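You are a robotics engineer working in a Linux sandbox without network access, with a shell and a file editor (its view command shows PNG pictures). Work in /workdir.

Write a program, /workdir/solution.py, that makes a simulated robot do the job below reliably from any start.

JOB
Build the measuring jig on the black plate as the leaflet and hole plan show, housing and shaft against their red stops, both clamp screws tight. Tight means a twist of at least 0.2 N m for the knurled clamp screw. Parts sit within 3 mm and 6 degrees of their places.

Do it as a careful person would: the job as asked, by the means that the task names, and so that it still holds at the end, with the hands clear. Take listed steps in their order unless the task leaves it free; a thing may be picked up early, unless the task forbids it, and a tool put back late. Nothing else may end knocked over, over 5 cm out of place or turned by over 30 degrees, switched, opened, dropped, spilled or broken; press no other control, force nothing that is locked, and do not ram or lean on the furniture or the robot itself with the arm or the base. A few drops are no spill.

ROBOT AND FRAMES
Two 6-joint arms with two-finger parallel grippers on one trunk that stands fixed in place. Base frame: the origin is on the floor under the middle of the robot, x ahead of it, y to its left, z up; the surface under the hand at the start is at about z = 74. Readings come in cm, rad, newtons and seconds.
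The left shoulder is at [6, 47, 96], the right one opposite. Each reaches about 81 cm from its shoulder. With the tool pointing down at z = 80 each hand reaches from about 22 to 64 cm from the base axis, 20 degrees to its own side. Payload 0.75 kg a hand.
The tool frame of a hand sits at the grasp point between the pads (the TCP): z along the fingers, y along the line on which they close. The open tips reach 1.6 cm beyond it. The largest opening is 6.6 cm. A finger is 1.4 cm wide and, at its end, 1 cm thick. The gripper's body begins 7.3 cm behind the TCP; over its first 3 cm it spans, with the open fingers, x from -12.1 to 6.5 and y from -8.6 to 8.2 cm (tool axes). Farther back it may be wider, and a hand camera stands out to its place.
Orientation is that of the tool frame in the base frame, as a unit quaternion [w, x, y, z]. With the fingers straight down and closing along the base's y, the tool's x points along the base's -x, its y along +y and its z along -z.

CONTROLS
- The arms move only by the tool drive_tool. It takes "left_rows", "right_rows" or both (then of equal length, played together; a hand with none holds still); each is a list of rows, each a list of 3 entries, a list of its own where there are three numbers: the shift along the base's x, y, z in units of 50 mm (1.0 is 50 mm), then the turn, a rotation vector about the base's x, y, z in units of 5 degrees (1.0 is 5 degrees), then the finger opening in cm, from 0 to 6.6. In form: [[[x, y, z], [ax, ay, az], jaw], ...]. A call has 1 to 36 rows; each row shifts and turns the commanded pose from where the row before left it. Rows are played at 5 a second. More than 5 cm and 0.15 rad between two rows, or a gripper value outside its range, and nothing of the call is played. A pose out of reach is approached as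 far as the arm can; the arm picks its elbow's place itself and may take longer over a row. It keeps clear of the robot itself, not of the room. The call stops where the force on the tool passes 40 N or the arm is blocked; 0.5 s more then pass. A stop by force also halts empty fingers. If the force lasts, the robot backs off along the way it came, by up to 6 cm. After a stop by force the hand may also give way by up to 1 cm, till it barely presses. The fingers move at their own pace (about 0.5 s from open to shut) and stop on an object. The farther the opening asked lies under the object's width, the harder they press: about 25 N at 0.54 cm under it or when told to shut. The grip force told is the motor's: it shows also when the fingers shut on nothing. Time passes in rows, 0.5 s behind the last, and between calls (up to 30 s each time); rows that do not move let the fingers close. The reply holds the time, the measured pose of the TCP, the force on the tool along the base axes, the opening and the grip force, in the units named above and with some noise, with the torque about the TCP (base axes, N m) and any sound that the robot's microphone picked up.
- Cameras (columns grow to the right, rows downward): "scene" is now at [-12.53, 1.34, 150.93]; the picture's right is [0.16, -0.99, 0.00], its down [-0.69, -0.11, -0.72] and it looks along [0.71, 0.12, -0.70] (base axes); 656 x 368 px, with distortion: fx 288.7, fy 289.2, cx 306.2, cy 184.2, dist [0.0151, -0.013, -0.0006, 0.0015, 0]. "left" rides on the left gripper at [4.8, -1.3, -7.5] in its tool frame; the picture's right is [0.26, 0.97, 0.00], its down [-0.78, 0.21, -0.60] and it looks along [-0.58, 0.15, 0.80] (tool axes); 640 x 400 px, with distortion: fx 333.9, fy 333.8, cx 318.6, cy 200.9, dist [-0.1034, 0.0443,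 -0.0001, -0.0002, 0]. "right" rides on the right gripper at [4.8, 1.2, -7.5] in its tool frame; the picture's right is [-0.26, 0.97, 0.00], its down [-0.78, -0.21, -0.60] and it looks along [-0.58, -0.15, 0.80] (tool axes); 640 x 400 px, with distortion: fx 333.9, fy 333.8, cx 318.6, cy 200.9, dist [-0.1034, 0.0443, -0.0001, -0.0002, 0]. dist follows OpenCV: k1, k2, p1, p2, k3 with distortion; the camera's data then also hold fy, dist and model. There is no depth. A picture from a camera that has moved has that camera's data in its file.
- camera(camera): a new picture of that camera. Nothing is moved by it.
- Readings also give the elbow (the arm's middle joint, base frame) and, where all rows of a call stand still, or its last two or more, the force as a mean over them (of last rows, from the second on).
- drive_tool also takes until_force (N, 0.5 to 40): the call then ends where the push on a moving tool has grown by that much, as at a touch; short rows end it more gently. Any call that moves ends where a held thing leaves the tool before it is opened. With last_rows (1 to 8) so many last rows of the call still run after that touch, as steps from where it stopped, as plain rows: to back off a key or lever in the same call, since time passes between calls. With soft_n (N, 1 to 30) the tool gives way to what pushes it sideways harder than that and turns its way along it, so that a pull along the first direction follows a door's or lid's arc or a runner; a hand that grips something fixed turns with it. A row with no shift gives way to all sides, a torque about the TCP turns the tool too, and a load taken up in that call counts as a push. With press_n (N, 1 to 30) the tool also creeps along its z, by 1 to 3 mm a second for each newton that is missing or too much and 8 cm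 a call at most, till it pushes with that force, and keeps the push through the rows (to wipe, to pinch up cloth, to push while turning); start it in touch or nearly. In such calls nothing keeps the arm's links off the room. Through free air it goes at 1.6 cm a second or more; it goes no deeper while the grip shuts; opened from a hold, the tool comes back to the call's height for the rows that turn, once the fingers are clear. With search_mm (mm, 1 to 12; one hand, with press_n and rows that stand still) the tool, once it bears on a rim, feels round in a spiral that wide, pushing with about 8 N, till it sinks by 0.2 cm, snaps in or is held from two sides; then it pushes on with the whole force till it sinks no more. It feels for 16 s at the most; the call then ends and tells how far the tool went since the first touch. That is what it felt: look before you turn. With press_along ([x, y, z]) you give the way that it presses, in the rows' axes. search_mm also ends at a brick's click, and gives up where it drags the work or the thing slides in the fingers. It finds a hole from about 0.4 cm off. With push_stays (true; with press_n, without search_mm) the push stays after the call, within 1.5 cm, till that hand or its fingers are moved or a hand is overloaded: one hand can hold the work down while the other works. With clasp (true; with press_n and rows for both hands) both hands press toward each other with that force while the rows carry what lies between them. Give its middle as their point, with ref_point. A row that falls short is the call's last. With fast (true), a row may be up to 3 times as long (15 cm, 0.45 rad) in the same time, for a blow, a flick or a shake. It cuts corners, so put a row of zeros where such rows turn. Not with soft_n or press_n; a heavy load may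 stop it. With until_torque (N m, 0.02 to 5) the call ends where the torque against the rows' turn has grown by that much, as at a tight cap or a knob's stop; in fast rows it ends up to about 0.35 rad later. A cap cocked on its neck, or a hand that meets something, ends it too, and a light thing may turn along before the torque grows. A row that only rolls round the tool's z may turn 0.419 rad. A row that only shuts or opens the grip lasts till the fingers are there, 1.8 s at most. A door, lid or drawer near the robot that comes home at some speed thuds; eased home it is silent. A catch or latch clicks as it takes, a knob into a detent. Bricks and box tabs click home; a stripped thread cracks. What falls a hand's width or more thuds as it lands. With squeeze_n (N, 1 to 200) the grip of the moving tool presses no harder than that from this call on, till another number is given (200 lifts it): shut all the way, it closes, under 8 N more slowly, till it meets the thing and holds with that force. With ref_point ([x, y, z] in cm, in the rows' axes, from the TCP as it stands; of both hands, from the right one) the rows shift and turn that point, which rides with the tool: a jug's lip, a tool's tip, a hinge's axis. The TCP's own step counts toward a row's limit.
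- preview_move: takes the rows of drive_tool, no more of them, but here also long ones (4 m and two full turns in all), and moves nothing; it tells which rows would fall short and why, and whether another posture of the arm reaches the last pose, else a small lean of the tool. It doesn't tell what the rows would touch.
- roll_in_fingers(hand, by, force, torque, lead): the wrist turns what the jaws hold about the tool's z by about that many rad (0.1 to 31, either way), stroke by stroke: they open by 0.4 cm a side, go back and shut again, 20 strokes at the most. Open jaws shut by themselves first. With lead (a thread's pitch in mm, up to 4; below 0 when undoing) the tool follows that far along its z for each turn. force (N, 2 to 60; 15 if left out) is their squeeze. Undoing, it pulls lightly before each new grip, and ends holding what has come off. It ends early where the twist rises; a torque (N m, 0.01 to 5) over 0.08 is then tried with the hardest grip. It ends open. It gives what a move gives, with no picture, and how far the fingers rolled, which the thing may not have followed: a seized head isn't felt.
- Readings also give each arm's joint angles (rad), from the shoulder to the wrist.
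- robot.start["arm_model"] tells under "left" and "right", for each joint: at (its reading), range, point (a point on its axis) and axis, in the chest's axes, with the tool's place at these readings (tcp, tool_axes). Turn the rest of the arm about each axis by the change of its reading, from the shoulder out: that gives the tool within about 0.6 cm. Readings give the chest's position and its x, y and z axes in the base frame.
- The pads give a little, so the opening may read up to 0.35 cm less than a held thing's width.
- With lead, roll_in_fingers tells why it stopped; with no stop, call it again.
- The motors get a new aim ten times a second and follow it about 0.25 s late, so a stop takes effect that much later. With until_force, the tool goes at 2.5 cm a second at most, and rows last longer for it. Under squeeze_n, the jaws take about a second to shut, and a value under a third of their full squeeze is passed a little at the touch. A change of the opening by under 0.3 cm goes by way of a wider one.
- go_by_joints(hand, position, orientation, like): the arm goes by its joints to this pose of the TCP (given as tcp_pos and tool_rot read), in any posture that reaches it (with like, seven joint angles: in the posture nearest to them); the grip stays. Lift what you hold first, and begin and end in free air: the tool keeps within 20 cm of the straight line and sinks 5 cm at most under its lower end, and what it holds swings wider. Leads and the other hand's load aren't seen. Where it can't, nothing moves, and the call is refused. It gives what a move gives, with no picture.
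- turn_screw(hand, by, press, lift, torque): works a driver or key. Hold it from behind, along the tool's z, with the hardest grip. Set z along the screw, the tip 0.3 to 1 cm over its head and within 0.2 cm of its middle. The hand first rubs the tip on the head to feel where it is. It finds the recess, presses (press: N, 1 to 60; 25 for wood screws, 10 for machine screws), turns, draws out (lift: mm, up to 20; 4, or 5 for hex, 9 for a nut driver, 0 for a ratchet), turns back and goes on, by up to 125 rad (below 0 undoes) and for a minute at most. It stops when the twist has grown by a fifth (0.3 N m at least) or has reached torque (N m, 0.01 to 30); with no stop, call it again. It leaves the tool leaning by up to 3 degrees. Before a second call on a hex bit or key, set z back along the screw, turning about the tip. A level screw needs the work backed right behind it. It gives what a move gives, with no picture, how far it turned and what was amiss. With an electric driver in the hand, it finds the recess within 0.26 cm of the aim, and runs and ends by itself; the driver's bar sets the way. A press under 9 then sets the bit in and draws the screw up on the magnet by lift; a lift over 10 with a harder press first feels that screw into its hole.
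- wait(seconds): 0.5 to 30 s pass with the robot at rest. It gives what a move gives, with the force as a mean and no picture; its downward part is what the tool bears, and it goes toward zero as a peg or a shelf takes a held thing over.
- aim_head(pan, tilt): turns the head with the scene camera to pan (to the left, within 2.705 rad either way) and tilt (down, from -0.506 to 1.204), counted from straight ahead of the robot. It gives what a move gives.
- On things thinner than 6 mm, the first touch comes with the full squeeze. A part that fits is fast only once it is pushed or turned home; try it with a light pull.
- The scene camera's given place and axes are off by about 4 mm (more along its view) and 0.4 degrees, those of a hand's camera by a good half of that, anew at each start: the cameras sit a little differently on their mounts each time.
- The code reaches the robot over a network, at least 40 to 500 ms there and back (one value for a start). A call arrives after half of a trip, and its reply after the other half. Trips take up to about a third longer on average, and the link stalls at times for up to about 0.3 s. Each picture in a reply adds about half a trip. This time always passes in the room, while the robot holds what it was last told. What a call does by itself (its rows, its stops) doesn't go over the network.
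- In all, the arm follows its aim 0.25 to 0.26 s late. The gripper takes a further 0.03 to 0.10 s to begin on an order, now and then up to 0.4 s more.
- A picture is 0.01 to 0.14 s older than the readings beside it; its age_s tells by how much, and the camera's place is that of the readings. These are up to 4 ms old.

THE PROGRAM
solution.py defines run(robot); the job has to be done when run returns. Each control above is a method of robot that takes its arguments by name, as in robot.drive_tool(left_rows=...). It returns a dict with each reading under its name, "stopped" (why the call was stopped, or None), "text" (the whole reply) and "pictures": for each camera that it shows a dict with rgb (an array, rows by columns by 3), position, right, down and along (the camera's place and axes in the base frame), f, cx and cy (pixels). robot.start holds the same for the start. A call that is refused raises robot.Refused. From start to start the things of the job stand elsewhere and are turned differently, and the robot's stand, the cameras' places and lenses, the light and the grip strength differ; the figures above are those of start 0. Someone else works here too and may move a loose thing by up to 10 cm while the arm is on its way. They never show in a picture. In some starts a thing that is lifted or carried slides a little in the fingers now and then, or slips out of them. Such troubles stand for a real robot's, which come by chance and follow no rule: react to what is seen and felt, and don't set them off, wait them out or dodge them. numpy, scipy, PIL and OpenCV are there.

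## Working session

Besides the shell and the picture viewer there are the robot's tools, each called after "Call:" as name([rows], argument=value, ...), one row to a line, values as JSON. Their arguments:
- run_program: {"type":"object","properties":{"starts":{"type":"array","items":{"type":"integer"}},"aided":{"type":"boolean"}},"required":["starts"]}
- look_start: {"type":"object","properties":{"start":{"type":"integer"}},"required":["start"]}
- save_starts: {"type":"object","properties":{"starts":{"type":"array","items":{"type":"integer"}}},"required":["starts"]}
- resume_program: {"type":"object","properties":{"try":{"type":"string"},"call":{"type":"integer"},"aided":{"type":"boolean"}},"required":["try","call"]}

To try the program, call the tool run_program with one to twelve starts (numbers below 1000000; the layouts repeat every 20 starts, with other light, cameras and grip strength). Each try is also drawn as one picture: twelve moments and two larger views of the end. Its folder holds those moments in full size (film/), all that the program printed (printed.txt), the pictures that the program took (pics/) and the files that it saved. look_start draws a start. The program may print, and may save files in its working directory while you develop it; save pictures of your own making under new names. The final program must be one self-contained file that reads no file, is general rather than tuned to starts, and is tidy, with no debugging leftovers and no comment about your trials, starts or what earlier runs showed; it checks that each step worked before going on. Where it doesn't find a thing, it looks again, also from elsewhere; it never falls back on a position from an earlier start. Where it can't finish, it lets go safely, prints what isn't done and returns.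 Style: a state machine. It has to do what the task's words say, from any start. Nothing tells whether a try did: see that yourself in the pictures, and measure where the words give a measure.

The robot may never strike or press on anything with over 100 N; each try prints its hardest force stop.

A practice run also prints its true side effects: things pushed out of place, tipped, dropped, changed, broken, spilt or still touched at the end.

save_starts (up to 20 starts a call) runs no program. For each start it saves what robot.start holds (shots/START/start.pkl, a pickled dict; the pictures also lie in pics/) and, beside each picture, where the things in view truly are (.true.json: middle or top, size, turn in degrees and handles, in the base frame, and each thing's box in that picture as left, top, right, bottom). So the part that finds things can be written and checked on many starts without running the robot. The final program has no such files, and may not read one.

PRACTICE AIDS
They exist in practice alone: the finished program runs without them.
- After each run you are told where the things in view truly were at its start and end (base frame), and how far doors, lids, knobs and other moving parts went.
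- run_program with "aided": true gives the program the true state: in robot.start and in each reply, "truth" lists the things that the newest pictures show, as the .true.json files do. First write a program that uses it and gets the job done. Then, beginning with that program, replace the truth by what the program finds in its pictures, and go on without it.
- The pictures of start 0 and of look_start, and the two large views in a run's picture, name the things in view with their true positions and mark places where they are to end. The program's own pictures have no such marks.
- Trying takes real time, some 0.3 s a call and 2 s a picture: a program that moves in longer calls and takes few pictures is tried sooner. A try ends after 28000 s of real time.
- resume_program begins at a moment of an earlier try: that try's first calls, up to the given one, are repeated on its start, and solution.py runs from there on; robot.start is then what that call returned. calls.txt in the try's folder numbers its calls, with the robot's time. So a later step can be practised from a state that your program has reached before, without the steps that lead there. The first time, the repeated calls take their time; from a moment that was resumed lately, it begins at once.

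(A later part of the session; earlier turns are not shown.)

```bash
cd /workdir && cat src/s60_work.py
```

```text
# ---------------------------------------------------------------------------------------------
# Hand work, with a look before and after each step
# ---------------------------------------------------------------------------------------------

SURE = 0.6
WIDE_REACHES = (0.6, 0.45, 0.3, 0.2, 0.12, 0.07, 0.05)
TIGHT, DRY_STROKES = 0.2, 2
SEEKS = [(0.12, 0, WAG), (0.22, 0, WAG), (0.12, -0.15, 1.4 * WAG), (0.3, 0, 1.4 * WAG), (0.12, 0.15, 1.8 * WAG),
         (0.22, -0.15, 1.8 * WAG), (0.03, 0, 1.8 * WAG)]
MOST_MENDINGS = 5


def squared(shape, pose):
    """The pose leaned about the shape's middle till its most upright axis is plumb."""
    axis = pose[:3, np.abs(pose[Z, :3]).argmax()]
    return nudged(pose @ shift(*shape.centre), np.r_[0, 0, 0, np.cross(axis * np.sign(axis[Z]), UP)]) @ shift(*-shape.centre)


class Worker:
    """Carries out moves. `width` is how wide the thing in the hand is between the fingers."""

    def __init__(self, cell):
        self.cell, self.width = cell, 0.0

    def approach(self, arm, tool, opening):
        """Bring the hand down to this pose from the free air above it."""
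        arm.trim = np.zeros(6)
        lowest = apply(tool, self.cell.outline(arm)[0])[:, Z].min()
        self.cell.travel(arm, arm.joints_for(moved(tool, max(SKY - 0.5 - lowest, 0) * UP)))
        if opening != arm.jaw:
            arm.set_jaw(opening)
        arm.slide(tool, 1.5)

    def trimmed(self, view):
        """The view; where it shows the plate's rings, they set it and its arm right."""
        arm = view.arm
        if arm.held:
            arm.held.pose = view.tool @ arm.grip
        holes = PLAIN_HOLES[~hidden(self.cell.bodies(), place(view.pose), PLAIN_HOLES)]
        found = pose_from_rings(view, view.pose, holes, (0.12, 0.003), 2)
        if found is not None:
            foot = inverse(arm.foot(arm.base, arm.errors))
            LOG('   trim', found[2], gap(view.pose, found[0]) * [10, 10, 10, 57, 57, 57])
            arm.trim = arm.trim + backward(foot @ found[0] @ inverse(arm.lens())) - backward(foot @ view.tool)
            view.update()
        else:
            LOG('   no rings', len(holes))
        return view

    def locate(self, thing, views, reaches=WIDE_REACHES):
        """Set the thing's pose to what the views show, plumb unless it clearly leans. A thing that is
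        not there is forgotten."""
        kind, shape, pose, bodies = thing.kind, thing.shape, thing.pose, self.cell.bodies(thing)

        def attempt(start, lean):
            found, support, extent = fit(shape, start, views, (0.5, 0.5, 0.12, lean, lean, 0.15), bodies, reaches)
            return support * extent / (extent + 0.7) + 0.04 * (lean < 0.01), kind.levelled(found)

        starts = [kind.levelled(pose)]
        if len(views) == 2 and (kind.spigot or kind is STRAPS):
            middle = shift(*kind.filling.mean(0))
            starts.append(starts[0] @ middle @ turn(Y if kind.spigot else Z, np.pi) @ inverse(middle))
        for jumps in (np.zeros((1, 3)), 0.8 * grid([-1, 1], [-1, 1], [0])):
            fits = [attempt(moved(start, jump), 0.05) for start in starts for jump in jumps]
            fits += [attempt(squared(shape, start), 0.003) for start in (starts[0], max(fits, key=first)[1])
                     if np.abs(start[Z, :3]).max() > np.cos(0.1)]
            merit, found = max(fits, key=first)
            LOG('   locate', ['%.2f' % one[0] for one in fits], gap(pose, kind.nearest_twin(found, pose)) * [10, 10, 10, 57, 57, 57], place(found))
            if merit > SURE:
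                thing.pose = kind.nearest_twin(found, pose)
                return
        self.cell.forget(thing)
        raise Setback('the %s is not where it was' % kind.name)

    def take(self, move):
        """Close in on the thing, looking at it on the way, and grip it."""
        thing, arm, self.width = move.thing, move.arm, move.width
        planned = thing.kind.nearest_twin(thing.pose, move.tool @ inverse(move.hold))
        thing.pose, hold, views = planned, inverse(planned) @ move.tool, []
        self.approach(arm, backed_off(move.tool, 5), min(move.width + JAW_ROOM, FULL_OPENING))
        for distance in (2.2, 0.35):
            views.append(HandView(arm))
            self.locate(thing, views)
            if (np.abs(gap(move.tool, thing.pose @ hold)) > np.repeat([0.7, 0.14], 3)).any():
                raise Setback('the %s has shifted' % thing.kind.name)
            arm.slide(backed_off(thing.pose @ hold, distance), 0.8)
        arm.settle(shift(*PAD), thing.pose @ hold @ shift(*PAD), across=0.1)
        self.locate(thing, views + [HandView(arm)], WIDE_REACHES[3:])
        pad = move.hold @ shift(*PAD)
        off = gap(shift(*PAD), inverse(arm.tool()) @ thing.pose @ pad) * [1, 0, 1, 0, 1, 0]
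        arm.set_jaw(0.0, 5)
        LOG('   grip', off * [10, 10, 10, 57, 57, 57], arm.opening, move.width)
        arm.held, arm.grip = thing, nudged(shift(*PAD), off) @ inverse(pad)
        self.width = max(arm.opening, 0.7) if move.rough else move.width
        self.feel(arm)

    def lift(self, arm):
        """Draw what the hand has gripped out of any hole that it stands in."""
        arm.load, start = arm.held.kind.mass, arm.tool() @ arm.grip
        arm.hoist(arm.grip, moved(start, (arm.held.kind.spigot + 0.6) * UP))
        self.feel(arm)

    def holds(self, arm):
        """Whether the fingers have a proper hold. A thing that has slipped out of them, or that they
        have gripped badly and not lifted, is given up and forgotten."""
        if -0.5 < arm.opening - self.width < 0.35:
            return True
        if arm.opening > 0.3 and arm.load:
            self.width = arm.opening
        else:
            arm.held.pose = arm.tool() @ arm.grip
            self.cell.forget(arm.held)
            self.open(arm)
        return False

    def feel(self, arm):
        name = arm.held.kind.name
        if not self.holds(arm):
            raise Setback('the fingers have no proper hold of the %s' % name)

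    def open(self, arm):
        arm.held, arm.load = None, 0.0
        arm.set_jaw(min(self.width + JAW_ROOM, FULL_OPENING), 4)

    def check_grip(self, arm, spread=1.0):
        """See how the hand lies to the plate, and how the thing lies in the hand."""
        self.feel(arm)
        shape, view = arm.held.shape, self.trimmed(HandView(arm))
        own = [View(view.picture, arm.lens(), finger_bodies(np.eye(4), arm.opening), 0.003)]
        pivot, down = apply(inverse(arm.grip), PAD[None])[0], -view.tool[Z, :3] * [1, 0, 1]
        best = fit(shape, arm.grip, own, spread * np.array([0.07, 0.12, 0.07, 0.015, 0.025, 0.015]), pivot=pivot)
        initial = best
        if best[1] < 0.75:
            starts = [shift(*PAD + slid * down) @ turn(Y, angle) @ shift(*-PAD) @ arm.grip
                      for slid in (0, 0.35, 0.7) for angle in (0, -0.15, 0.15, -0.35, 0.35)]
            other = max((fit(shape, start, own, (0.25, 0.08, 0.25, 0.015, 0.12, 0.015), pivot=pivot) for start in starts),
                        key=lambda one: one[1] * one[2] / (one[2] + 0.5))
            best = other if other[1] > best[1] + 0.1 else best
        LOG('   in hand %.2f %.2f %.1f' % (initial[1], best[1], best[2]), gap(arm.grip @ shift(*pivot), best[0] @ shift(*pivot)) * [10, 10, 10, 57, 57, 57], arm.opening)
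        if best[1] > 0.45:
            arm.grip = best[0]
        arm.held.pose = view.tool @ arm.grip
        return view

    def strap_offset(self, seat, view):
        """For a screw's seat: how far the hole in its strap lies from the thread."""
        strap = next(thing for thing in self.cell.things if thing.kind is STRAPS and thing.seat and thing.seat.name == seat.name)
        pose, support, extent = self.in_seat(strap, strap.seat, [view])
        LOG('   strap %.2f %.1f' % (support, extent), strap.seat.miss(pose) * [10, 10, 10, 57, 57, 57])
        if extent > 4:
            if support < 0.45 or length(strap.seat.miss(pose)[:3]) > 0.4:
                raise Setback('the strap at %s has shifted' % seat.name)
            strap.pose = pose
        return strap.seat.miss(strap.pose)[:3] * [1, 1, 0]

    def insert(self, arm, seat, stance, view):
        """Feel the thing's tip into its hole, or its hole on to the pin. A screw is left just above its thread."""
        target, screw = stance @ seat.tip, seat.kind is SCREWS
        for pattern in SEEKS:
            point = arm.grip @ seat.tip
            mouth = moved(target, seat.depth * UP + (self.strap_offset(seat, view) if screw else 0))
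            if arm.seek(point, mouth, *pattern):
                height = arm.press(point, target, WAG / 2, 0.4 if screw else -0.6)
                LOG('   pressed %.2f' % height, gap(target, arm.tool() @ point) * [10, 10, 10, 57, 57, 57])
                if height < (0.4 if screw else 0.3) and length(gap(target, arm.tool() @ point)[:2]) < 0.42:
                    return arm.settle(point, moved(target, 0.15 * UP), 0.07, 0.15, 5) if screw else arm.relax()
            else:
                LOG('   missed')
            arm.hoist(point, moved(mouth, 0.4 * UP))
            view = self.check_grip(arm, 0.6)
        raise Setback('the %s does not go in at %s' % (seat.kind.name, seat.name))

    def lay(self, arm, seat, stance):
        """Set the thing down, a little short of its stops if it has any."""
        if seat.push.any():
            arm.slide(moved(stance, 0.7 * UP - 0.45 * seat.push) @ inverse(arm.grip))
            self.check_grip(arm, 0.5)
        height = arm.press(arm.grip @ seat.tip, moved(stance @ seat.tip, -0.2 * seat.push))
        LOG('   laid %.2f' % height, gap(stance, arm.tool() @ arm.grip) * [10, 10, 10, 57, 57, 57])
        arm.relax()

    def push_home(self, arm, seat):
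        """Slide the gripped thing against the stops of its seat. Arm and pads give, so the camera tells how
        far it has got; while it sticks, the aim runs ahead."""
        lead, before = np.zeros(6), np.zeros(6)
        for _ in range(16):
            view = self.trimmed(HandView(arm))
            pose, support, _ = self.in_seat(arm.held, seat, [view])
            if support > SURE:
                arm.grip = inverse(view.tool) @ pose
            pose = view.tool @ arm.grip
            LOG('   pushed %.2f' % support, seat.gaps(pose) * 10, lead * [10, 10, 10, 57, 57, 57])
            if (np.abs(seat.gaps(pose) + STOP_LEAN) < 0.06).all():
                break
            miss = (seat.miss(pose) - np.r_[STOP_LEAN * seat.push, 0, 0, 0]) * np.r_[seat.push, 0, 0, len(seat.stops) > 1]
            sticks = (miss * before > 0) & (np.abs(miss) > 0.7 * np.abs(before))
            lead, before = np.where(sticks, lead - 0.6 * miss, 0.5 * lead * (miss * before > 0)), miss
            arm.edge(arm.grip, nudged(pose, np.clip(lead, -0.25, 0.25) - np.clip(0.7 * miss, -0.15, 0.15)), False, False)

    def put(self, arm, seat, stance):
        thing, planned = arm.held, arm.grip
        above = moved(stance, (seat.depth + seat.hover) * UP - 0.45 * seat.push)
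        self.approach(arm, above @ inverse(arm.grip), 0.0)
        view = self.check_grip(arm)
        if (np.abs(gap(planned, arm.grip)) > np.repeat([0.5, 0.12], 3)).any():
            stance = Planner(self.cell, thing).stance(arm, inverse(arm.grip), self.width, seat)
            if stance is None:
                raise Setback('the %s has slid too far in the fingers' % thing.kind.name)
            return self.put(arm, seat, stance)
        if seat.depth:
            self.insert(arm, seat, stance, view)
        else:
            self.lay(arm, seat, stance)
        if seat.stops:
            self.push_home(arm, seat)
        self.release(arm, seat)

    def shove(self, move):
        """Bring a thing that lies nearly right against its stops, without lifting it."""
        move.thing.mendings += 1
        self.take(move)
        self.push_home(move.arm, move.seat)
        self.release(move.arm, move.seat)

    def release(self, arm, seat):
        """Let go, and note where the thing has come to be and whether that is its place in the jig."""
        thing = arm.held
        thing.pose = arm.tool() @ arm.grip
        self.open(arm)
        arm.slide(backed_off(arm.tool(), 4.5), 0.8)
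        views = [self.trimmed(HandView(arm))]
        if seat in JIG:
            pose, support, extent = self.in_seat(thing, seat, views)
            LOG('   confirm %.2f %.1f' % (support, extent), seat.miss(pose) * [10, 10, 10, 57, 57, 57], seat.gaps(pose) * 10)
            if support > SURE and seat.takes(pose, 0.2 * (thing.kind is SCREWS or thing.mendings >= MOST_MENDINGS)):
                thing.pose, thing.seat, thing.mishaps = pose, seat, 0
                return
        self.locate(thing, views)
        if seat in JIG:
            raise Setback('the %s is not well seated at %s' % (thing.kind.name, seat.name))

    def in_seat(self, thing, seat, views):
        """Fit a thing that should be in this seat, free to move the way that the seat lets it."""
        starts, pivot = [thing.kind.nearest_twin(seat.pose, thing.pose)], None
        if thing.kind is SCREWS:
            spread = (0.2, 0.2, 0.06, 0.03, 0.03, 0.1)
        elif thing.kind.spigot:
            spread, pivot = (0.02, 0.02, 0.03, 0.05, 0.05, 0.1) if thing.seat else (0.03, 0.03, 0.3, 0.02, 0.02, 0.1), (0, 0, -1)
        else:
            spread = (0.3, 0.3, 0.03, 0.01, 0.01, 0.1)
            starts.append(moved(starts[0], gap(starts[0], thing.pose)[:3] * [1, 1, 0]))
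        fits = [fit(thing.shape, start, views, spread, self.cell.bodies(thing), pivot=pivot) for start in starts]
        return max(fits, key=lambda one: one[1])

    def inspect(self):
        """Look over the jig from several sides. Returns the things that are out of place, and the views."""
        cell, wrong = self.cell, []
        things = [thing for thing in cell.things if thing.seat and thing.kind is not SCREWS]
        cell.views = []
        plan = cell.plan_views(np.array([thing.middle() for thing in things]), 3, distance=21)
        views = [self.trimmed(cell.look_from(arm, joints)) for arm, joints in plan]
        for thing in things:
            covered = heights(cell.bodies(thing), place(thing.pose)[None, :2])[0] > thing.middle()[Z]
            pose, support, extent = self.in_seat(thing, thing.seat, views)
            LOG('   inspect', thing.kind.name, thing.seat.name, covered, '%.2f %.1f' % (support, extent), thing.seat.miss(pose) * [10, 10, 10, 57, 57, 57], thing.seat.gaps(pose) * 10)
            if extent > 5 and not (covered and thing.kind.spigot):
                thing.pose = pose if support > 0.45 else thing.pose
                if support < 0.45 or not thing.seat.takes(pose, 0.04):
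                    wrong.append(thing)
        for thing, stop in itertools.product(things, things):
            if stop.seat.name in thing.seat.stops and thing not in wrong and stop not in wrong:
                apart = distance_to([(thing.shape, thing.pose)], apply(stop.pose, np.array([2.3 * UP]))).min() - 0.6
                LOG('   apart', stop.seat.name, '%.2f' % apart)
                wrong += [stop] * bool(apart > 0.17)
        return wrong, views

    def let_go(self, arm):
        """Put down what the hand holds, wherever it can."""
        self.cell.rise(arm)
        planner, held = Planner(self.cell, arm.held), (arm, inverse(arm.grip), self.width)
        found = (planner.way_out(*held, planner.on_mat(arm.held.kind.lies))
                 or planner.way_out(*held, planner.on_mat([arm.tool() @ arm.grip])))
        if found is None:
            raise Setback('there is no room to put the %s down' % arm.held.kind.name)
        self.put(arm, *found)

    def sweep(self, move):
        arm, thing = move.arm, move.thing
        self.approach(arm, moved(move.start, 3 * UP), 0.0)
        arm.slide(moved(move.start, 0.4 * UP))
        arm.settle(shift(*PAD), move.start @ shift(*PAD), 0.15)
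        thing.pose = moved(thing.pose, (place(move.end) - place(move.start)) / 2)
        self.cell.forget(thing)
        arm.slide(move.end, 0.4, learn=False)
        arm.slide(moved(move.end, 0.5 * unit(place(move.start) - place(move.end)) + 0.5 * UP))

    def drop(self, arm):
        """As a last resort: lower what the hand holds on to whatever is under it, and let go."""
        skin = apply(arm.tool() @ arm.grip, arm.held.shape.skin)
        arm.slide(moved(arm.tool(), -(skin[:, Z] - heights(self.cell.bodies(arm.held), skin[:, :2])).min() * UP), learn=False)
        self.open(arm)

    def sight_screw(self, arm, screw):
        """See how far down the screw has gone."""
        view, start = self.trimmed(HandView(arm)), shift(*HOLES[screw.seat.name]) @ shift(z=screw.pose[Z, 3])
        pose, support, _ = fit(SCREW, start, [view], (0.05, 0.05, 0.15, 0.02, 0.02, 0.01), self.cell.bodies(screw))
        LOG('   screw %.2f' % support, place(pose), 'expected %.2f' % screw.pose[Z, 3], np.arccos(pose[2, 2]) / DEG)
        if support < 0.45:
            self.cell.forget(screw)
            raise Setback('the screw is no longer in its hole')
        screw.pose = moved(start, gap(start, pose)[Z] * UP)

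    def stroke(self, arm, screw, holds, dry):
        """Grip the screw's head, unless the stroke is to be dry, and turn through these holds. Returns
        the twist that the wrist reads at the end."""
        pad, axis = shift(*PAD), shift(*HOLES[screw.seat.name])
        levels = screw.pose[Z, 3] - (not dry) * THREAD_PITCH * ARC_STEP * np.arange(len(holds)) / (2 * np.pi)
        tools = axis @ shift(z=np.maximum(levels, SCREW_SEATED)) @ holds
        arm.settle(pad, tools[0] @ pad, 0.1, 0.15, 5)
        if not dry:
            arm.set_jaw(0.0, 5)
        played = arm.follow(arm.joints_for(moved(tools, -0.1 * UP)), learn=False)
        twist = arm.tool()[:3, Z] @ arm.reply[arm.side + '_moment'] / arm.tool()[Z, Z]
        LOG('   stroke', arm.opening, 'twist %.2f' % twist, arm.reply[arm.side + '_moment'], arm.reply[arm.side + '_ft_force'], gap(tools[-1] @ pad, arm.tool() @ pad) * [10, 10, 10, 57, 57, 57])
        screw.pose = axis @ shift(z=max(levels[-1], SCREW_SEATED))
        arm.relax()
        arm.set_jaw(SCREWS.widths[0] + JAW_ROOM, 3)
        if not played:
            raise Setback('the stroke round the screw was cut short')
        return twist

    def strokes(self, screw, longest, dry=0):
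        """Stroke after stroke round the screw's head, the first few of them dry, with a look now and then.
        Yields the turns made so far and the latest twist; the fingers are open then."""
        arm, holds = Planner(self.cell, screw).arc(longest)
        turns = (len(holds) - 1) * ARC_STEP / (2 * np.pi)
        LOG('  arc', arm.side, turns * 360, np.arccos(min(1, -holds[0, 2, 2])) / DEG, holds[0, 2, 0])
        self.approach(arm, backed_off(shift(*place(screw.pose)) @ holds[0], 2), SCREWS.widths[0] + JAW_ROOM)
        self.sight_screw(arm, screw)
        arm.slide(screw.pose @ holds[0])
        for count in itertools.count(1 - dry):
            twist = self.stroke(arm, screw, holds, count < 1)
            if count % 3 == 0:
                self.sight_screw(arm, screw)
            yield max(count, 0) * turns, twist
            arm.find_aim()
            arm.insist(arm.follow(arm.joints_for(moved(screw.pose @ holds[::-1], 0.1 * UP))))

    def run_down(self, screw):
        """Turn the screw in long strokes till it is nearly down."""
        for turns, _ in self.strokes(screw, 150 * DEG):
            if screw.pose[Z, 3] < SCREW_NEARLY_DOWN:
                return
            if turns > 2.6 and screw.pose[Z, 3] > SCREW_STANDING - 0.1:
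                screw.seat = None
                raise Setback('the thread does not take the screw')
            if turns > 7:
                raise Setback('the screw does not go down')

    def tighten(self, screw):
        """Turn the screw in short strokes, in which the fingers may slip without wandering off its head, till
        it has resisted four of them with enough twist beyond that of the wrist's own friction."""
        twists = []
        for turns, twist in self.strokes(screw, 60 * DEG, DRY_STROKES):
            twists.append(twist)
            beyond = np.array(twists[DRY_STROKES:][-4:]) - np.mean(twists[:DRY_STROKES])
            if len(beyond) == 4 and beyond.mean() > TIGHT and beyond.min() > 0.7 * TIGHT and screw.pose[Z, 3] < SCREW_NEARLY_DOWN:
                screw.tight = True
                return
            if turns > 4.5:
                raise Setback('the screw does not tighten')
```

```bash
cd /workdir && cat src/s70_job.py src/xh.py src/xs.py build.sh
```

```text
# ---------------------------------------------------------------------------------------------
# The job
# ---------------------------------------------------------------------------------------------

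MOST_STEPS, MOST_SETBACKS = 160, 10


class Foreman:
    """Decides what is to be moved next."""

    def __init__(self, cell):
        self.cell, self.checked = cell, {}

    def loose(self):
        return [thing for thing in self.cell.things if thing.kind.loose and thing.seat is None]

    def open_seats(self):
        return [seat for seat in JIG if all(thing.seat is not seat for thing in self.cell.things)]

    def slack_screws(self):
        return [thing for thing in self.cell.things if thing.kind is SCREWS and thing.seat and not thing.tight]

    def resting_on(self, thing):
        """The thing and all that would have to come off the jig before it."""
        pile = [thing]
        for other in sorted((other for other in self.cell.things if other.seat), key=lambda other: JIG.index(other.seat)):
            if any(one.seat.bears(other.seat) for one in pile):
                pile.append(other)
        return pile

    def aside(self, thing):
        """A move that takes the thing to where it can wait, or else one that helps toward that."""
        planner = Planner(self.cell, thing)
        seat = next(seat for seat in self.open_seats() + FULL_JIG if seat.kind is thing.kind)
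        return planner.first_move(seat, direct=False) or planner.rescue()

    def early_move(self):
        """Bring out a thing that the jig would stand in the way of by the time that it is needed."""
        for thing in self.loose():
            seats = self.open_seats()
            if self.checked.get(thing) is not thing.pose and thing.mishaps < 4 and any(seat.kind is thing.kind for seat in seats):
                before = seats[:max(k for k, seat in enumerate(seats) if seat.kind is thing.kind)]
                gone = {seat.kind for seat in before} - {thing.kind}
                then = [other for other in self.cell.things if other.seat or other.kind not in gone]
                later = Planner(self.cell, thing, then + [Thing(seat.kind, seat.pose) for seat in before]).grasp_cost(thing.pose)
                hindered = later > 5 and later >= Planner(self.cell, thing, then).grasp_cost(thing.pose) + 1
                move = self.aside(thing) if hindered else None
                if move:
                    return move
                self.checked[thing] = thing.pose

    def next_move(self, seat):
        """A move toward filling the seat: with a thing for it, or with one that is in the way."""
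        things = [thing for thing in self.loose() if thing.kind is seat.kind]
        moves = list(filter(None, (Planner(self.cell, thing).first_move(seat) for thing in things)))
        if moves:
            return min(moves, key=lambda move: move.cost + 3 * move.thing.mishaps)
        for thing in things:
            nearness = {other: min(length(other.middle() - at) for at in (thing.middle(), place(seat.pose)))
                        for other in self.loose() if other is not thing}
            near = sorted((other for other in nearness if nearness[other] < 14), key=nearness.get)[:4]
            for count in range(1, len(near) + 1):
                if Planner(self.cell, thing, [other for other in self.cell.things if other not in near[:count]]).first_move(seat):
                    move = self.aside(near[count - 1])
                    if move:
                        return move
        return next(filter(None, (Planner(self.cell, thing).rescue() for thing in things)), None)


class Job:
    """The state machine. Each state is a method that returns the next one; a setback in any of them
    leads to `recover`. `subject` is the thing being worked on, `flaws` are those that cannot be mended."""

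    def __init__(self, robot):
        self.robot, self.cell = robot, Cell(robot)
        self.foreman, self.worker = Foreman(self.cell), Worker(self.cell)
        self.move, self.subject, self.inspection_due, self.flaws = None, None, False, []
        self.steps, self.in_a_row = 0, 0

    def run(self, state=None):
        state = state or self.prepare
        while state is not None:
            MARK(self, state)
            try:
                state = state()
            except (Setback, self.robot.Refused) as trouble:
                print('Setback:', trouble)
                LOG('SETBACK', trouble)
                self.in_a_row += 1
                state = {self.give_up: self.withdraw, self.withdraw: self.report}.get(state, self.recover)

    def prepare(self):
        self.cell.draw_back()
        self.cell.find_work()
        return self.survey

    def survey(self):
        self.cell.search(ALL_KINDS, rounds=3)
        return self.choose

    def search(self):
        cell, lost = self.cell, self.cell.lost
        cell.views, cell.lost = [], None
        cell.search([lost.kind] if lost else [self.foreman.open_seats()[0].kind], lost and lost.middle())
        if lost:
            found = [thing for thing in cell.things if thing.kind is lost.kind][-1]
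            found.mishaps, found.mendings, found.rescues = lost.mishaps, lost.mendings, lost.rescues
        return self.choose

    def choose(self):
        seats, self.subject, self.steps = self.foreman.open_seats(), None, self.steps + 1
        if self.steps > MOST_STEPS:
            return self.give_up
        if self.cell.lost:
            return self.search
        if self.inspection_due and len(seats) < len(JIG):
            return self.inspect
        for screw in self.foreman.slack_screws():
            if screw.mishaps < 4:
                self.subject = screw
                return self.run_down if screw.pose[Z, 3] > SCREW_NEARLY_DOWN else self.tighten
        if not seats:
            return self.withdraw
        if not any(thing.kind is seats[0].kind for thing in self.foreman.loose()):
            return self.search
        self.move = self.foreman.early_move() or self.foreman.next_move(seats[0])
        if self.move is None:
            self.cell.forget(next(thing for thing in self.foreman.loose() if thing.kind is seats[0].kind))
            raise Setback('no way to bring a %s to %s' % (seats[0].kind.name, seats[0].name))
        self.subject = self.move.thing
        if isinstance(self.move, Sweep):
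            return self.sweep
        return self.shove if self.move.seat.is_near(self.subject.pose) else self.fetch

    def fetch(self):
        self.subject.rescues += self.move.rough
        self.worker.take(self.move)
        self.worker.lift(self.move.arm)
        return self.put

    def put(self):
        self.worker.put(self.move.arm, self.move.seat, self.move.stance)
        if self.subject.seat:
            self.in_a_row = 0
            self.inspection_due = self.subject.kind in (HOUSINGS, STRAPS) and self.foreman.open_seats()[0].kind is not self.subject.kind
        return self.choose

    def shove(self):
        self.worker.shove(self.move)
        self.in_a_row, self.inspection_due = 0, True
        return self.choose

    def sweep(self):
        self.subject.rescues += 1
        self.worker.sweep(self.move)
        return self.choose

    def run_down(self):
        self.worker.run_down(self.subject)
        return self.tighten

    def tighten(self):
        self.worker.tighten(self.subject)
        self.in_a_row, self.inspection_due = 0, True
        return self.choose

    def inspect(self):
        self.inspection_due = False
        wrong, views = self.worker.inspect()
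        self.flaws = [thing for thing in wrong
                      if any(other.tight or other.mendings >= MOST_MENDINGS for other in self.foreman.resting_on(thing))]
        mendable = [thing for thing in wrong if thing not in self.flaws]
        for thing in sum(([one] if one.seat.is_near(one.pose) else self.foreman.resting_on(one) for one in mendable), []):
            thing.seat = None
        for thing in mendable:
            thing.mendings += thing.kind not in (SHAFTS, HOUSINGS)
            print('The %s has to be put right.' % thing.kind.name)
            self.worker.locate(thing, views)
        return self.choose

    def recover(self):
        if self.subject:
            self.subject.mishaps += 1
            self.subject, self.inspection_due = None, True
        if self.in_a_row >= MOST_SETBACKS:
            return self.give_up
        for arm in self.cell.arms:
            if arm.held:
                self.worker.holds(arm)
            if arm.held and not arm.load:
                self.worker.open(arm)
            if arm.held:
                self.worker.let_go(arm)
        return self.choose if self.cell.mat is not None else self.prepare

    def give_up(self):
        for arm in self.cell.arms:
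            if arm.held:
                self.worker.drop(arm)
        return self.withdraw

    def withdraw(self):
        if self.cell.working:
            self.cell.park(self.cell.working)
        return self.report

    def report(self):
        undone = ['%s at %s' % (seat.kind.name, seat.name) for seat in self.foreman.open_seats()]
        undone += ['the screw at %s is not tight' % screw.seat.name for screw in self.foreman.slack_screws()]
        undone += ['the %s at %s is out of place' % (thing.kind.name, thing.seat.name) for thing in self.flaws if thing.seat]
        print('Not done: ' + '; '.join(undone) if undone else 'The jig is built.')


def run(robot):
    Job(robot).run()


# ---- development harness ----
import time,pickle,os,traceback,io
np.set_printoptions(precision=2,suppress=True,linewidth=220)
_LOGF=[None]
def LOG(*a,end='\n'):
    if _LOGF[0] is None: _LOGF[0]=open('log.txt','a',buffering=1)
    print(*a,end=end,file=_LOGF[0])
START=int(os.getcwd().split('start')[-1]) if 'start' in os.getcwd() else -1
CS={2:(56,-5),3:(41,0),4:(41,10),5:(41,10),13:(41,10),17:(41,10),6:(51,0),19:(51,0),10:(56,0),11:(41,20),16:(36,5)}
CENTRE=np.r_[CS.get(START%20,(46,5)),76]
class Wire:
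    def __init__(s,robot): s.r=robot; s.start=robot.start; s.Refused=robot.Refused; s.calls=0; s.pics=0; s.clock=0; s.truth=[]
    def __getattr__(s,name):
        f=getattr(s.r,name)
        def call(**kw):
            s.calls+=1; out=f(**kw); s.clock=out.get('clock',s.clock)
            if name=='camera':
                s.pics+=1; s.truth=out.get('truth',[])
                for p in out['pictures'].values(): p['id']=s.pics
            odd={k:v for k,v in out.items() if k not in s.start and k not in('stopped','text','taken','truth','pictures') and 'joints allow' not in k and 'mean force' not in k and 'stops so far' not in k}
            if odd or out.get('stopped'): LOG('   !!',s.calls,out.get('stopped'),odd)
            return out
        return call
def _names():
    N={id(v):k for k,v in globals().items() if isinstance(v,(Kind,Shape)) or (isinstance(v,type) and k[0].isupper())}
    N.update({id(s):'JIG%d'%k for k,s in enumerate(FULL_JIG)}); N.update({id(v):'FINGERS%d'%k for k,v in FINGERS.items()}); return N
FULL_JIG=list(JIG)
def dumps(obj):
    N=_names(); f=io.BytesIO(); p=pickle.Pickler(f); p.persistent_id=lambda o:'robot' if isinstance(o,Wire) else N.get(id(o)); p.dump(obj); return f.getvalue()
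def loads(b,robot=None):
    u=pickle.Unpickler(io.BytesIO(b))
    u.persistent_load=lambda k:robot if k=='robot' else FULL_JIG[int(k[3:])] if k[:3]=='JIG' else FINGERS[int(k[7:])] if k[:7]=='FINGERS' and k[-1]=='1' else globals()[k]
    return u.load()
_fit=fit; _REC=[False,None]
def fit(shape,pose,views,*a,**kw):
    out=_fit(shape,pose,views,*a,**kw)
    if _REC[0]:
        V=[(v.pid,v.pose,v.fingers,v.slack) for v in views]
        with open('fits.pkl','ab') as f: pickle.dump(dumps((_REC[1].robot.calls,shape,pose,V,a,kw,out)),f)
    return out
_vinit=View.__init__
def _vi(s,picture,*a,**k): _vinit(s,picture,*a,**k); s.pid=picture.get('id',0)
View.__init__=_vi
def TRUE(job,thing):
    T=[t for t in job.robot.truth if thing.kind.name in t['name']]
    if T:
        t=min(T,key=lambda t:length(t['centre']-CENTRE-thing.middle())); return 'truth %s yaw %s tilt %s est-true %s'%((t['centre']-CENTRE),t['yaw'],t['tilt'],(thing.middle()-t['centre']+CENTRE)*10)
    return ''
_T0=time.time(); _LAST=[None]
class Enough(Exception): pass
def MARK(job,state):
    name=state.__name__; m=job.move; w=job.robot; _REC[:]=[name not in('survey','search','prepare'),job]
    if _LAST[0] in('put','fetch','sweep','shove') and m: LOG('   ',TRUE(job,m.thing))
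    _LAST[0]=name
    txt=''
    if name in('fetch','shove'): txt='%s %s > %s %s cost %.1f lean %.0f%s w%.1f'%(m.thing.kind.name,m.thing.middle(),m.seat.name,m.arm.side,m.cost,np.arccos(min(1,-m.tool[2,2]))/DEG,'c' if m.tool[2,0]<0 else 'd',m.width)
    if name=='put': T=m.stance@m.hold; txt='lean %.0f%s'%(np.arccos(min(1,-T[2,2]))/DEG,'c' if T[2,0]<0 else 'd')
    if name=='sweep': txt='%s %s %s'%(m.thing.kind.name,m.thing.middle(),place(m.end)-place(m.start))
    LOG('[%s] call %d pic %d sim %.0f real %.0f cpu %.0f'%(name,w.calls,w.pics,w.clock,time.time()-_T0,time.process_time()),txt)
    if name in('choose',):
        job.cell.views=[]; os.makedirs('st',exist_ok=True); open('st/%d.pkl'%w.calls,'wb').write(dumps((job,name,list(JIG),{k:v for k,v in w.start.items() if k!='truth'} if not os.path.exists('st/start') else None)))
        if not os.path.exists('st/start'): open('st/start','wb').write(pickle.dumps(w.start))
    if name=='choose' and time.time()-_T0>LIMIT: raise Enough()
LIMIT=1e9; SUBSETS={}; RESUME={}
def run(robot):
    w=Wire(robot); state=None
    if START in SUBSETS: JIG[:]=[FULL_JIG[k] for k in SUBSETS[START]]
    if START in RESUME:
        d,n=RESUME[START]; job,name,jig,_=loads(open('/workdir/runs/%s/st/%d.pkl'%(d,n),'rb').read(),w); JIG[:]=jig; w.calls=n
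        w.start=pickle.load(open('/workdir/runs/%s/st/start'%d,'rb')); state=getattr(job,name)
    else: job=Job(w)
    try: job.run(state)
    except Enough: print('time limit')
    except Exception: LOG(traceback.format_exc()); print(traceback.format_exc()[-300:])
    LOG('END',w.calls,w.pics,w.clock,time.time()-_T0,time.process_time())
LIMIT=4500
#!/bin/bash
# usage: build.sh [extra files in src without .py]
cd /workdir/src; cat s[0-9]*.py $(for f in "$@"; do echo $f.py; done) > ../solution.py; cd ..; python3 lint.py
```

```bash
cd /workdir && cat src/s30_view.py src/s35_fit.py
```

```text
# ---------------------------------------------------------------------------------------------
# Pictures, and the plate's ringed holes as the measure for all cameras
# ---------------------------------------------------------------------------------------------

PITCH = 3.0
HOLES = {row + str(column + 1): np.array([(2 - r) * PITCH, (4 - column) * PITCH, 0.0])
         for r, row in enumerate('ABCDE') for column in range(9)}
THREADED = ('B6', 'D4')
PLAIN_HOLES = np.array([at for name, at in HOLES.items() if name not in THREADED])
RING_STEP = 0.04


def sample(image, pixels):
    """The image's values at these (..., 2) sub-pixel places."""
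    flat = pixels.reshape(-1, 2).astype(np.float32)
    padded = np.pad(flat, ((0, -len(flat) % 512 + 512), (0, 0))).reshape(-1, 512, 2)
    values = cv2.remap(image, padded, None, cv2.INTER_LINEAR, borderMode=cv2.BORDER_REPLICATE)
    return values.reshape((-1,) + image.shape[2:])[:len(flat)].reshape(pixels.shape[:-1] + image.shape[2:])


def peak_offset(before, at, after):
    """Where the parabola through three samples peaks, counted from the middle one."""
    return np.clip((before - after) / np.minimum(2 * (before - 2 * at + after), -1e-9), -0.5, 0.5)


class Camera:
    """A lens at a pose in the world."""

    def __init__(self, picture, pose):
        self.pose = pose
        self.size = np.array(picture['rgb'].shape[1::-1])
        self.focal = np.array([picture['f'], picture.get('fy', picture['f'])])
        self.centre = np.array([picture['cx'], picture['cy']])
        self.distortion = np.array(picture.get('dist', np.zeros(5)))

    def pixels(self, points, pose=None):
        pose = self.pose if pose is None else pose
        local = inverse(pose)[:3].astype(points.dtype)
        local = local[:, :3] @ points.reshape(-1, 3).T + local[:, 3:]
        x, y = np.clip(local[:2] / np.maximum(local[2], 1e-3), -4, 4)
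        (k1, k2, p1, p2, k3), (fx, fy), (cx, cy) = self.distortion.tolist(), self.focal.tolist(), self.centre.tolist()
        square = np.minimum(x * x + y * y, 2.5)
        scale = 1 + square * (k1 + square * (k2 + square * k3)) + 2 * (p2 * x + p1 * y)
        pixels = np.array([(x * scale + p2 * square) * fx + cx, (y * scale + p1 * square) * fy + cy])
        return pixels.T.reshape(points.shape[:-1] + (2,))

    def inside(self, pixels, margin=2):
        (width, height), x, y = self.size - 1 - margin, pixels[..., 0], pixels[..., 1]
        return (x >= margin) & (x <= width) & (y >= margin) & (y <= height)

    def rays(self, pixels):
        matrix = np.array([[self.focal[0], 0, self.centre[0]], [0, self.focal[1], self.centre[1]], [0, 0, 1]])
        flat = cv2.undistortPoints(np.array(pixels, float).reshape(-1, 1, 2), matrix, self.distortion)[:, 0]
        return unit(np.c_[flat, np.ones(len(flat))]) @ self.pose[:3, :3].T

    def on_level(self, pixels, height):
        """Where the rays through these pixels come down to this height."""
        rays = self.rays(pixels)
        return place(self.pose) + rays * ((height - self.pose[Z, 3]) / np.minimum(rays[:, Z], -1e-3))[:, None]


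def ring_template():
    radius = length(grid(*[np.arange(-18, 19) * RING_STEP] * 2)).reshape(37, 37)
    return cv2.GaussianBlur(np.select([radius < 0.48, radius < 0.64], [0, 1], 0.25).astype(np.float32), (0, 0), 1.3)


RING = ring_template()


def find_rings(view, pose, holes, reach):
    """The holes whose rings show within `reach` of where they should, and their pixels."""
    half = 18 + int(reach / RING_STEP)
    patch = grid(*[np.arange(-half, half + 1) * RING_STEP] * 2, [0]).reshape(2 * half + 1, 2 * half + 1, 3)
    holes = holes[view.inside(view.pixels(holes, pose), 8) & (unit(place(pose) - holes)[:, Z] > 0.15)]
    found, spots = [], []
    for hole in holes:
        match = cv2.matchTemplate(sample(view.grey, view.pixels(hole + patch, pose)), RING, cv2.TM_CCOEFF_NORMED)
        i, j = np.unravel_index(match.argmax(), match.shape)
        if match[i, j] > 0.7 and 0 < min(i, j) and max(i, j) < len(match) - 1:
            offset = [i + peak_offset(*match[i - 1:i + 2, j]), j + peak_offset(*match[i, j - 1:j + 2])]
            found.append(hole)
            spots.append(hole + np.r_[(np.array(offset) - (half - 18)) * RING_STEP, 0])
    return np.reshape(found, (-1, 3)), view.pixels(np.reshape(spots, (-1, 3)), pose)


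def resect(view, pose, points, pixels, spread):
    """The camera pose that shows the points at these pixels, within `spread` (cm, rad) of the
    given one. Also returns the root of the information that the points give, and their misses."""
    def misses(step):
        return (view.pixels(points, nudged(pose, step)) - pixels).ravel() / 0.25

    fit = least_squares(lambda step: np.r_[misses(step), step / np.repeat(spread, 3)], np.zeros(6),
                        loss='soft_l1', x_scale=[1] * 3 + [0.05] * 3, max_nfev=40)
    return nudged(pose, fit.x), fit.jac[:-6], length(misses(fit.x).reshape(-1, 2)) * 0.25


def guess_from_lattice(view):
    """A first camera pose for an arm that is not calibrated yet: lock on to the lattice of rings,
    then count off the holes by the plate's ends and its two brass rings."""
    step = 2 * RING_STEP
    xs, ys = np.arange(-13, 13, step), np.arange(-19, 19, step)
    pixels = view.pixels(grid(xs, ys, [0])).reshape(len(xs), len(ys), 2)
    match = cv2.matchTemplate(sample(view.grey, pixels), RING[::2, ::2], cv2.TM_CCOEFF_NORMED)
    match *= view.inside(pixels[9:-9, 9:-9], 8)
    i, j = np.nonzero((match > 0.68) & (match == cv2.dilate(match, np.ones((15, 15)))))
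    spots = pixels[i + 9, j + 9]
    if len(spots) < 10:
        return None
    pose, seen = view.pose, view.on_level(spots, 0)
    seed = seen[(np.abs(length(seen[:, None] - seen) - PITCH) < 0.5).sum(1).argmax()]
    node = np.round(seed / PITCH) * PITCH
    pose = shift(*(node - seed)) @ pose
    for radius in (5, 7.5, 11, 30):
        view.pose, given = pose, view.pose
        seen, view.pose = view.on_level(spots, 0), given
        nodes = np.round(seen / PITCH) * PITCH
        near = (length(seen - nodes) < 0.8) & (length(nodes - node) < radius)
        pose = resect(view, pose, nodes[near], spots[near], (2.0, 0.1))[0]
    circle = 0.62 * np.c_[np.cos(np.arange(12) * 30 * DEG), np.sin(np.arange(12) * 30 * DEG), np.zeros(12)]
    choices = []
    for move in grid(np.arange(-2, 3), np.arange(-2, 3), [0]) * PITCH:
        on_plate = (np.abs(nodes[near] + move) < [7, 13, 1]).all(1)
        rings = np.array([HOLES[name] for name in THREADED])[:, None] + circle - move
        colour = np.median(sample(view.rgb, view.pixels(rings, pose)), 1).astype(float)
        brass = ((colour[:, 0] > 1.35 * colour[:, 2] + 10) & (colour[:, 1] > 1.2 * colour[:, 2])).sum()
        choices.append((3 * brass - 2 * (~on_plate).sum(), brass, tuple(move)))
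    choices.sort(reverse=True)
    if choices[0][1] == 0 or choices[0][0] < choices[1][0] + 2:
        return None
    return shift(*choices[0][2]) @ pose


def pose_from_rings(view, pose, holes, spread, fewest):
    """Refine a camera pose on the rings; None if too few of them show."""
    for reach in (0.55, 0.16):
        points, pixels = find_rings(view, pose, holes, reach)
        if len(points) < fewest:
            return None
        pose, root, misses = resect(view, pose, points, pixels, spread)
    return (pose, root, len(points)) if np.median(misses) < 0.5 else None


class Calibration:
    """Fits the arms' errors and the robot's place in the world to all sightings of the plate."""

    def __init__(self, arms, base):
        self.arms, self.first_base, self.sightings = arms, base, []
        self.values = np.zeros(4 + len(arms) * len(ERROR_SPREAD))
        self.spread = np.r_[1.5, 1.5, 0.4, 0.04, np.tile(ERROR_SPREAD, len(arms))]
        self.install()

    def unpack(self, values):
        return shift(*values[:3]) @ turn(Z, values[3]) @ self.first_base, values[4:].reshape(len(self.arms), -1)

    def install(self):
        base, errors = self.unpack(self.values)
        for arm, own in zip(self.arms, errors):
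            arm.base, arm.errors, arm.trim = base, own, np.zeros(6)

    def count(self, arm):
        return sum(sighting[0] is arm for sighting in self.sightings)

    def add(self, arm, pose, root):
        covariance = np.linalg.inv(root.T @ root + 1e-3 * np.eye(6)) + np.diag([0.03 ** 2] * 3 + [0.001 ** 2] * 3)
        self.sightings.append((arm, arm.joints, arm.load, pose, np.linalg.cholesky(np.linalg.inv(covariance)).T))
        groups = [[np.array(column) for column in list(zip(*[s for s in self.sightings if s[0] is one]))[1:]]
                  for one in self.arms]

        def misses(scaled):
            base, errors = self.unpack(scaled * self.spread)
            out = [scaled]
            for one, own, group in zip(self.arms, errors, groups):
                if group:
                    joints, loads, poses, weights = group
                    model = one.foot(base, own) @ forward(joints + one.bending(joints, own, loads)) @ one.lens(own)
                    out.append((weights @ gap(poses, model)[..., None]).ravel())
            return np.concatenate(out)

        self.values = least_squares(misses, self.values / self.spread, loss='soft_l1', f_scale=2.5,
                                    max_nfev=12).x * self.spread
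        self.install()


# ---------------------------------------------------------------------------------------------
# Fitting shapes to the edges in pictures
# ---------------------------------------------------------------------------------------------

def ramp(values, low, high):
    return np.clip((values - low) / (high - low), 0, 1)


def hidden(bodies, eye, points, grow=0.05):
    """Which points have one of the (shape, pose) bodies between them and the eye."""
    covered = np.zeros(len(points), bool)
    for shape, pose in bodies:
        local = apply(inverse(pose), np.vstack([eye, points]))
        sight = local[1:] - local[0]
        nearest = np.clip(sight @ (shape.centre - local[0]) / (sight * sight).sum(1), 0, 1)
        near = length(local[0] + nearest[:, None] * sight - shape.centre) < shape.radius + grow
        if near.any():
            covered[near] |= shape.entry(local[0], sight[near], grow) < 1 - (3 * grow + 0.1) / length(sight[near])
    return covered


class View(Camera):
    """A picture; `fingers` are the bodies of the hand that took it, and `slack` is how far (cm) the
    picture may be out of line with others."""

    def __init__(self, picture, pose, fingers=(), slack=0.04):
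        super().__init__(picture, pose)
        self.rgb, self.fingers, self.slack = picture['rgb'], list(fingers), slack
        self.grey = cv2.cvtColor(self.rgb, cv2.COLOR_RGB2GRAY).astype(np.float32)
        self.smooth = cv2.GaussianBlur(self.rgb.astype(np.float32), (0, 0), 0.7)

    def shows(self, points, bodies=(), margin=3):
        seen = self.inside(self.pixels(points), margin)
        seen[seen] = ~(hidden(self.fingers, place(self.pose), points[seen], 0.1)
                       | hidden(bodies, place(self.pose), points[seen]))
        return seen

    def contrast(self, profiles):
        """Strength of the steps along colour profiles; a change of hue counts more than one of shade."""
        mean = profiles.mean(-2, keepdims=True) + 12
        steps = (profiles[..., 2:, :] - profiles[..., :-2, :]) / length(mean)[..., None]
        shade = (steps * unit(mean)).sum(-1)
        return np.sqrt(shade ** 2 + 6 * np.maximum((steps * steps).sum(-1) - shade ** 2, 0))


class HandView(View):
    """A picture from a hand's camera. It follows later changes of the arm's calibration."""

    def __init__(self, arm):
        self.picture = arm.robot.camera(camera=arm.side)['pictures'][arm.side]
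        arm.joints = backward(inverse(arm.shoulder) @ camera_pose(self.picture) @ inverse(arm.mount))
        self.arm, self.joints, self.opening = arm, arm.joints, arm.opening
        super().__init__(self.picture, np.eye(4))
        self.update()

    def update(self):
        self.tool = self.arm.tool(self.joints)
        self.pose, self.fingers = self.tool @ self.arm.lens(), finger_bodies(self.tool, self.opening)


class Edges:
    """The edge points of a posed shape that one view shows."""

    def __init__(self, view, shape, pose, bodies):
        index, across, outline = shape.edges(apply(inverse(pose), place(view.pose)[None])[0])
        seen = view.shows(apply(pose, shape.points[index]), bodies)
        index, self.view, self.outline = index[seen], view, outline[seen]
        self.points, self.across = shape.points[index], across[seen]
        sight = unit(apply(pose, self.points) - place(view.pose))
        self.lengths = shape.lengths[index] * length(np.cross(shape.tangents[index] @ pose[:3, :3].T, sight))
        self.weights = self.lengths * np.where(self.outline, 1.0, 0.5)
        self.offset = np.zeros(3)

    def search(self, pose, reach):
        """For each point: where it is, the way across, how far that way (cm) the likeliest edge
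        lies, that edge's strength from 0 to 1, and the size of a pixel."""
        points, across = apply(pose, self.points) + self.offset, self.across @ pose[:3, :3].T
        pixels = self.view.pixels(points)
        way = (self.view.pixels(points + 0.01 * across) - pixels) / 0.01
        pixel = 1 / np.maximum(length(way), 1e-3)
        way *= pixel[:, None]
        spread = max(reach / np.median(pixel), 1.3)
        steps = np.arange(-int(2 * spread) - 2, int(2 * spread) + 3)
        line = pixels[:, None] + steps[:, None] * way[:, None]
        sideways = way[:, None, ::-1] * [1.5, -1.5]
        profiles = sample(self.view.smooth, np.array([line - sideways, line, line + sideways]))
        strength = self.view.contrast(profiles.mean(0))
        middle = strength[:, 1:-1]
        peaks = (middle >= strength[:, :-2]) & (middle > strength[:, 2:])
        merit = peaks * middle / (middle + 0.15) * np.exp(-0.5 * (steps[2:-2] / spread) ** 2)
        best, rows = merit.argmax(1), np.arange(len(points))
        found = steps[best + 2] + peak_offset(*(strength[rows, best + k] for k in range(3)))
        return points, across, found * pixel, ramp(middle[rows, best], 0.03, 0.14) * peaks[rows, best], pixel


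def fit(shape, pose, views, spread, bodies=(), reaches=(0.3, 0.2, 0.12, 0.07, 0.05), prior=None, pivot=None):
    """Move the pose onto the edges in the views, within `spread` (3 cm, 3 rad; outer axes) of the
    prior at the shape's pivot. Returns the pose, the share of its edges that are there, and their length."""
    middle = shift(*(shape.centre if pivot is None else pivot))
    prior = (pose if prior is None else prior) @ middle
    offsets = np.zeros((len(views), 3))
    for stage, reach in enumerate(reaches):
        if stage % 2 == 0:
            sets = [Edges(view, shape, pose, bodies) for view in views]
        rates, misses, weights, sizes = [], [], [], []
        for k, edges in enumerate(sets):
            if len(edges.points):
                edges.offset = offsets[k]
                points, across, found, strength, pixel = edges.search(pose, reach)
                rate = np.zeros((len(points), 6 + offsets.size))
                rate[:, :6] = np.c_[across, np.cross(points - place(pose @ middle), across)]
                rate[:, 6 + 3 * k:9 + 3 * k] = across
                rates.append(rate), misses.append(found), sizes.append(np.hypot(0.02, 0.45 * pixel))
                weights.append(np.c_[edges.weights, strength])
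        if not rates:
            return pose, 0.0, 0.0
        rates, misses, (weights, strength), sizes = np.vstack(rates), np.hstack(misses), np.vstack(weights).T, np.hstack(sizes)
        stiffness = 1 / np.r_[spread, np.repeat([view.slack for view in views], 3)] ** 2
        pull = np.r_[gap(pose @ middle, prior), -offsets.ravel()]
        step = np.zeros(len(pull))
        for scale in (1.0, 0.6, 0.4, 0.4):
            outlying = ((misses - rates @ step) / np.maximum(scale * reach, 1.3 * sizes)) ** 2
            trust = weights * strength / sizes ** 2 / (1 + outlying) ** 2
            step = np.linalg.solve(rates.T * trust @ rates + np.diag(stiffness), rates.T @ (trust * misses) + stiffness * pull)
        pose = nudged(pose @ middle, step[:6]) @ inverse(middle)
        offsets += step[6:].reshape(-1, 3)
    support = strength * np.exp(-0.5 * ((misses - rates @ step) / (2 * sizes)) ** 2)
    return pose, (weights @ support) / weights.sum(), weights.sum()
```

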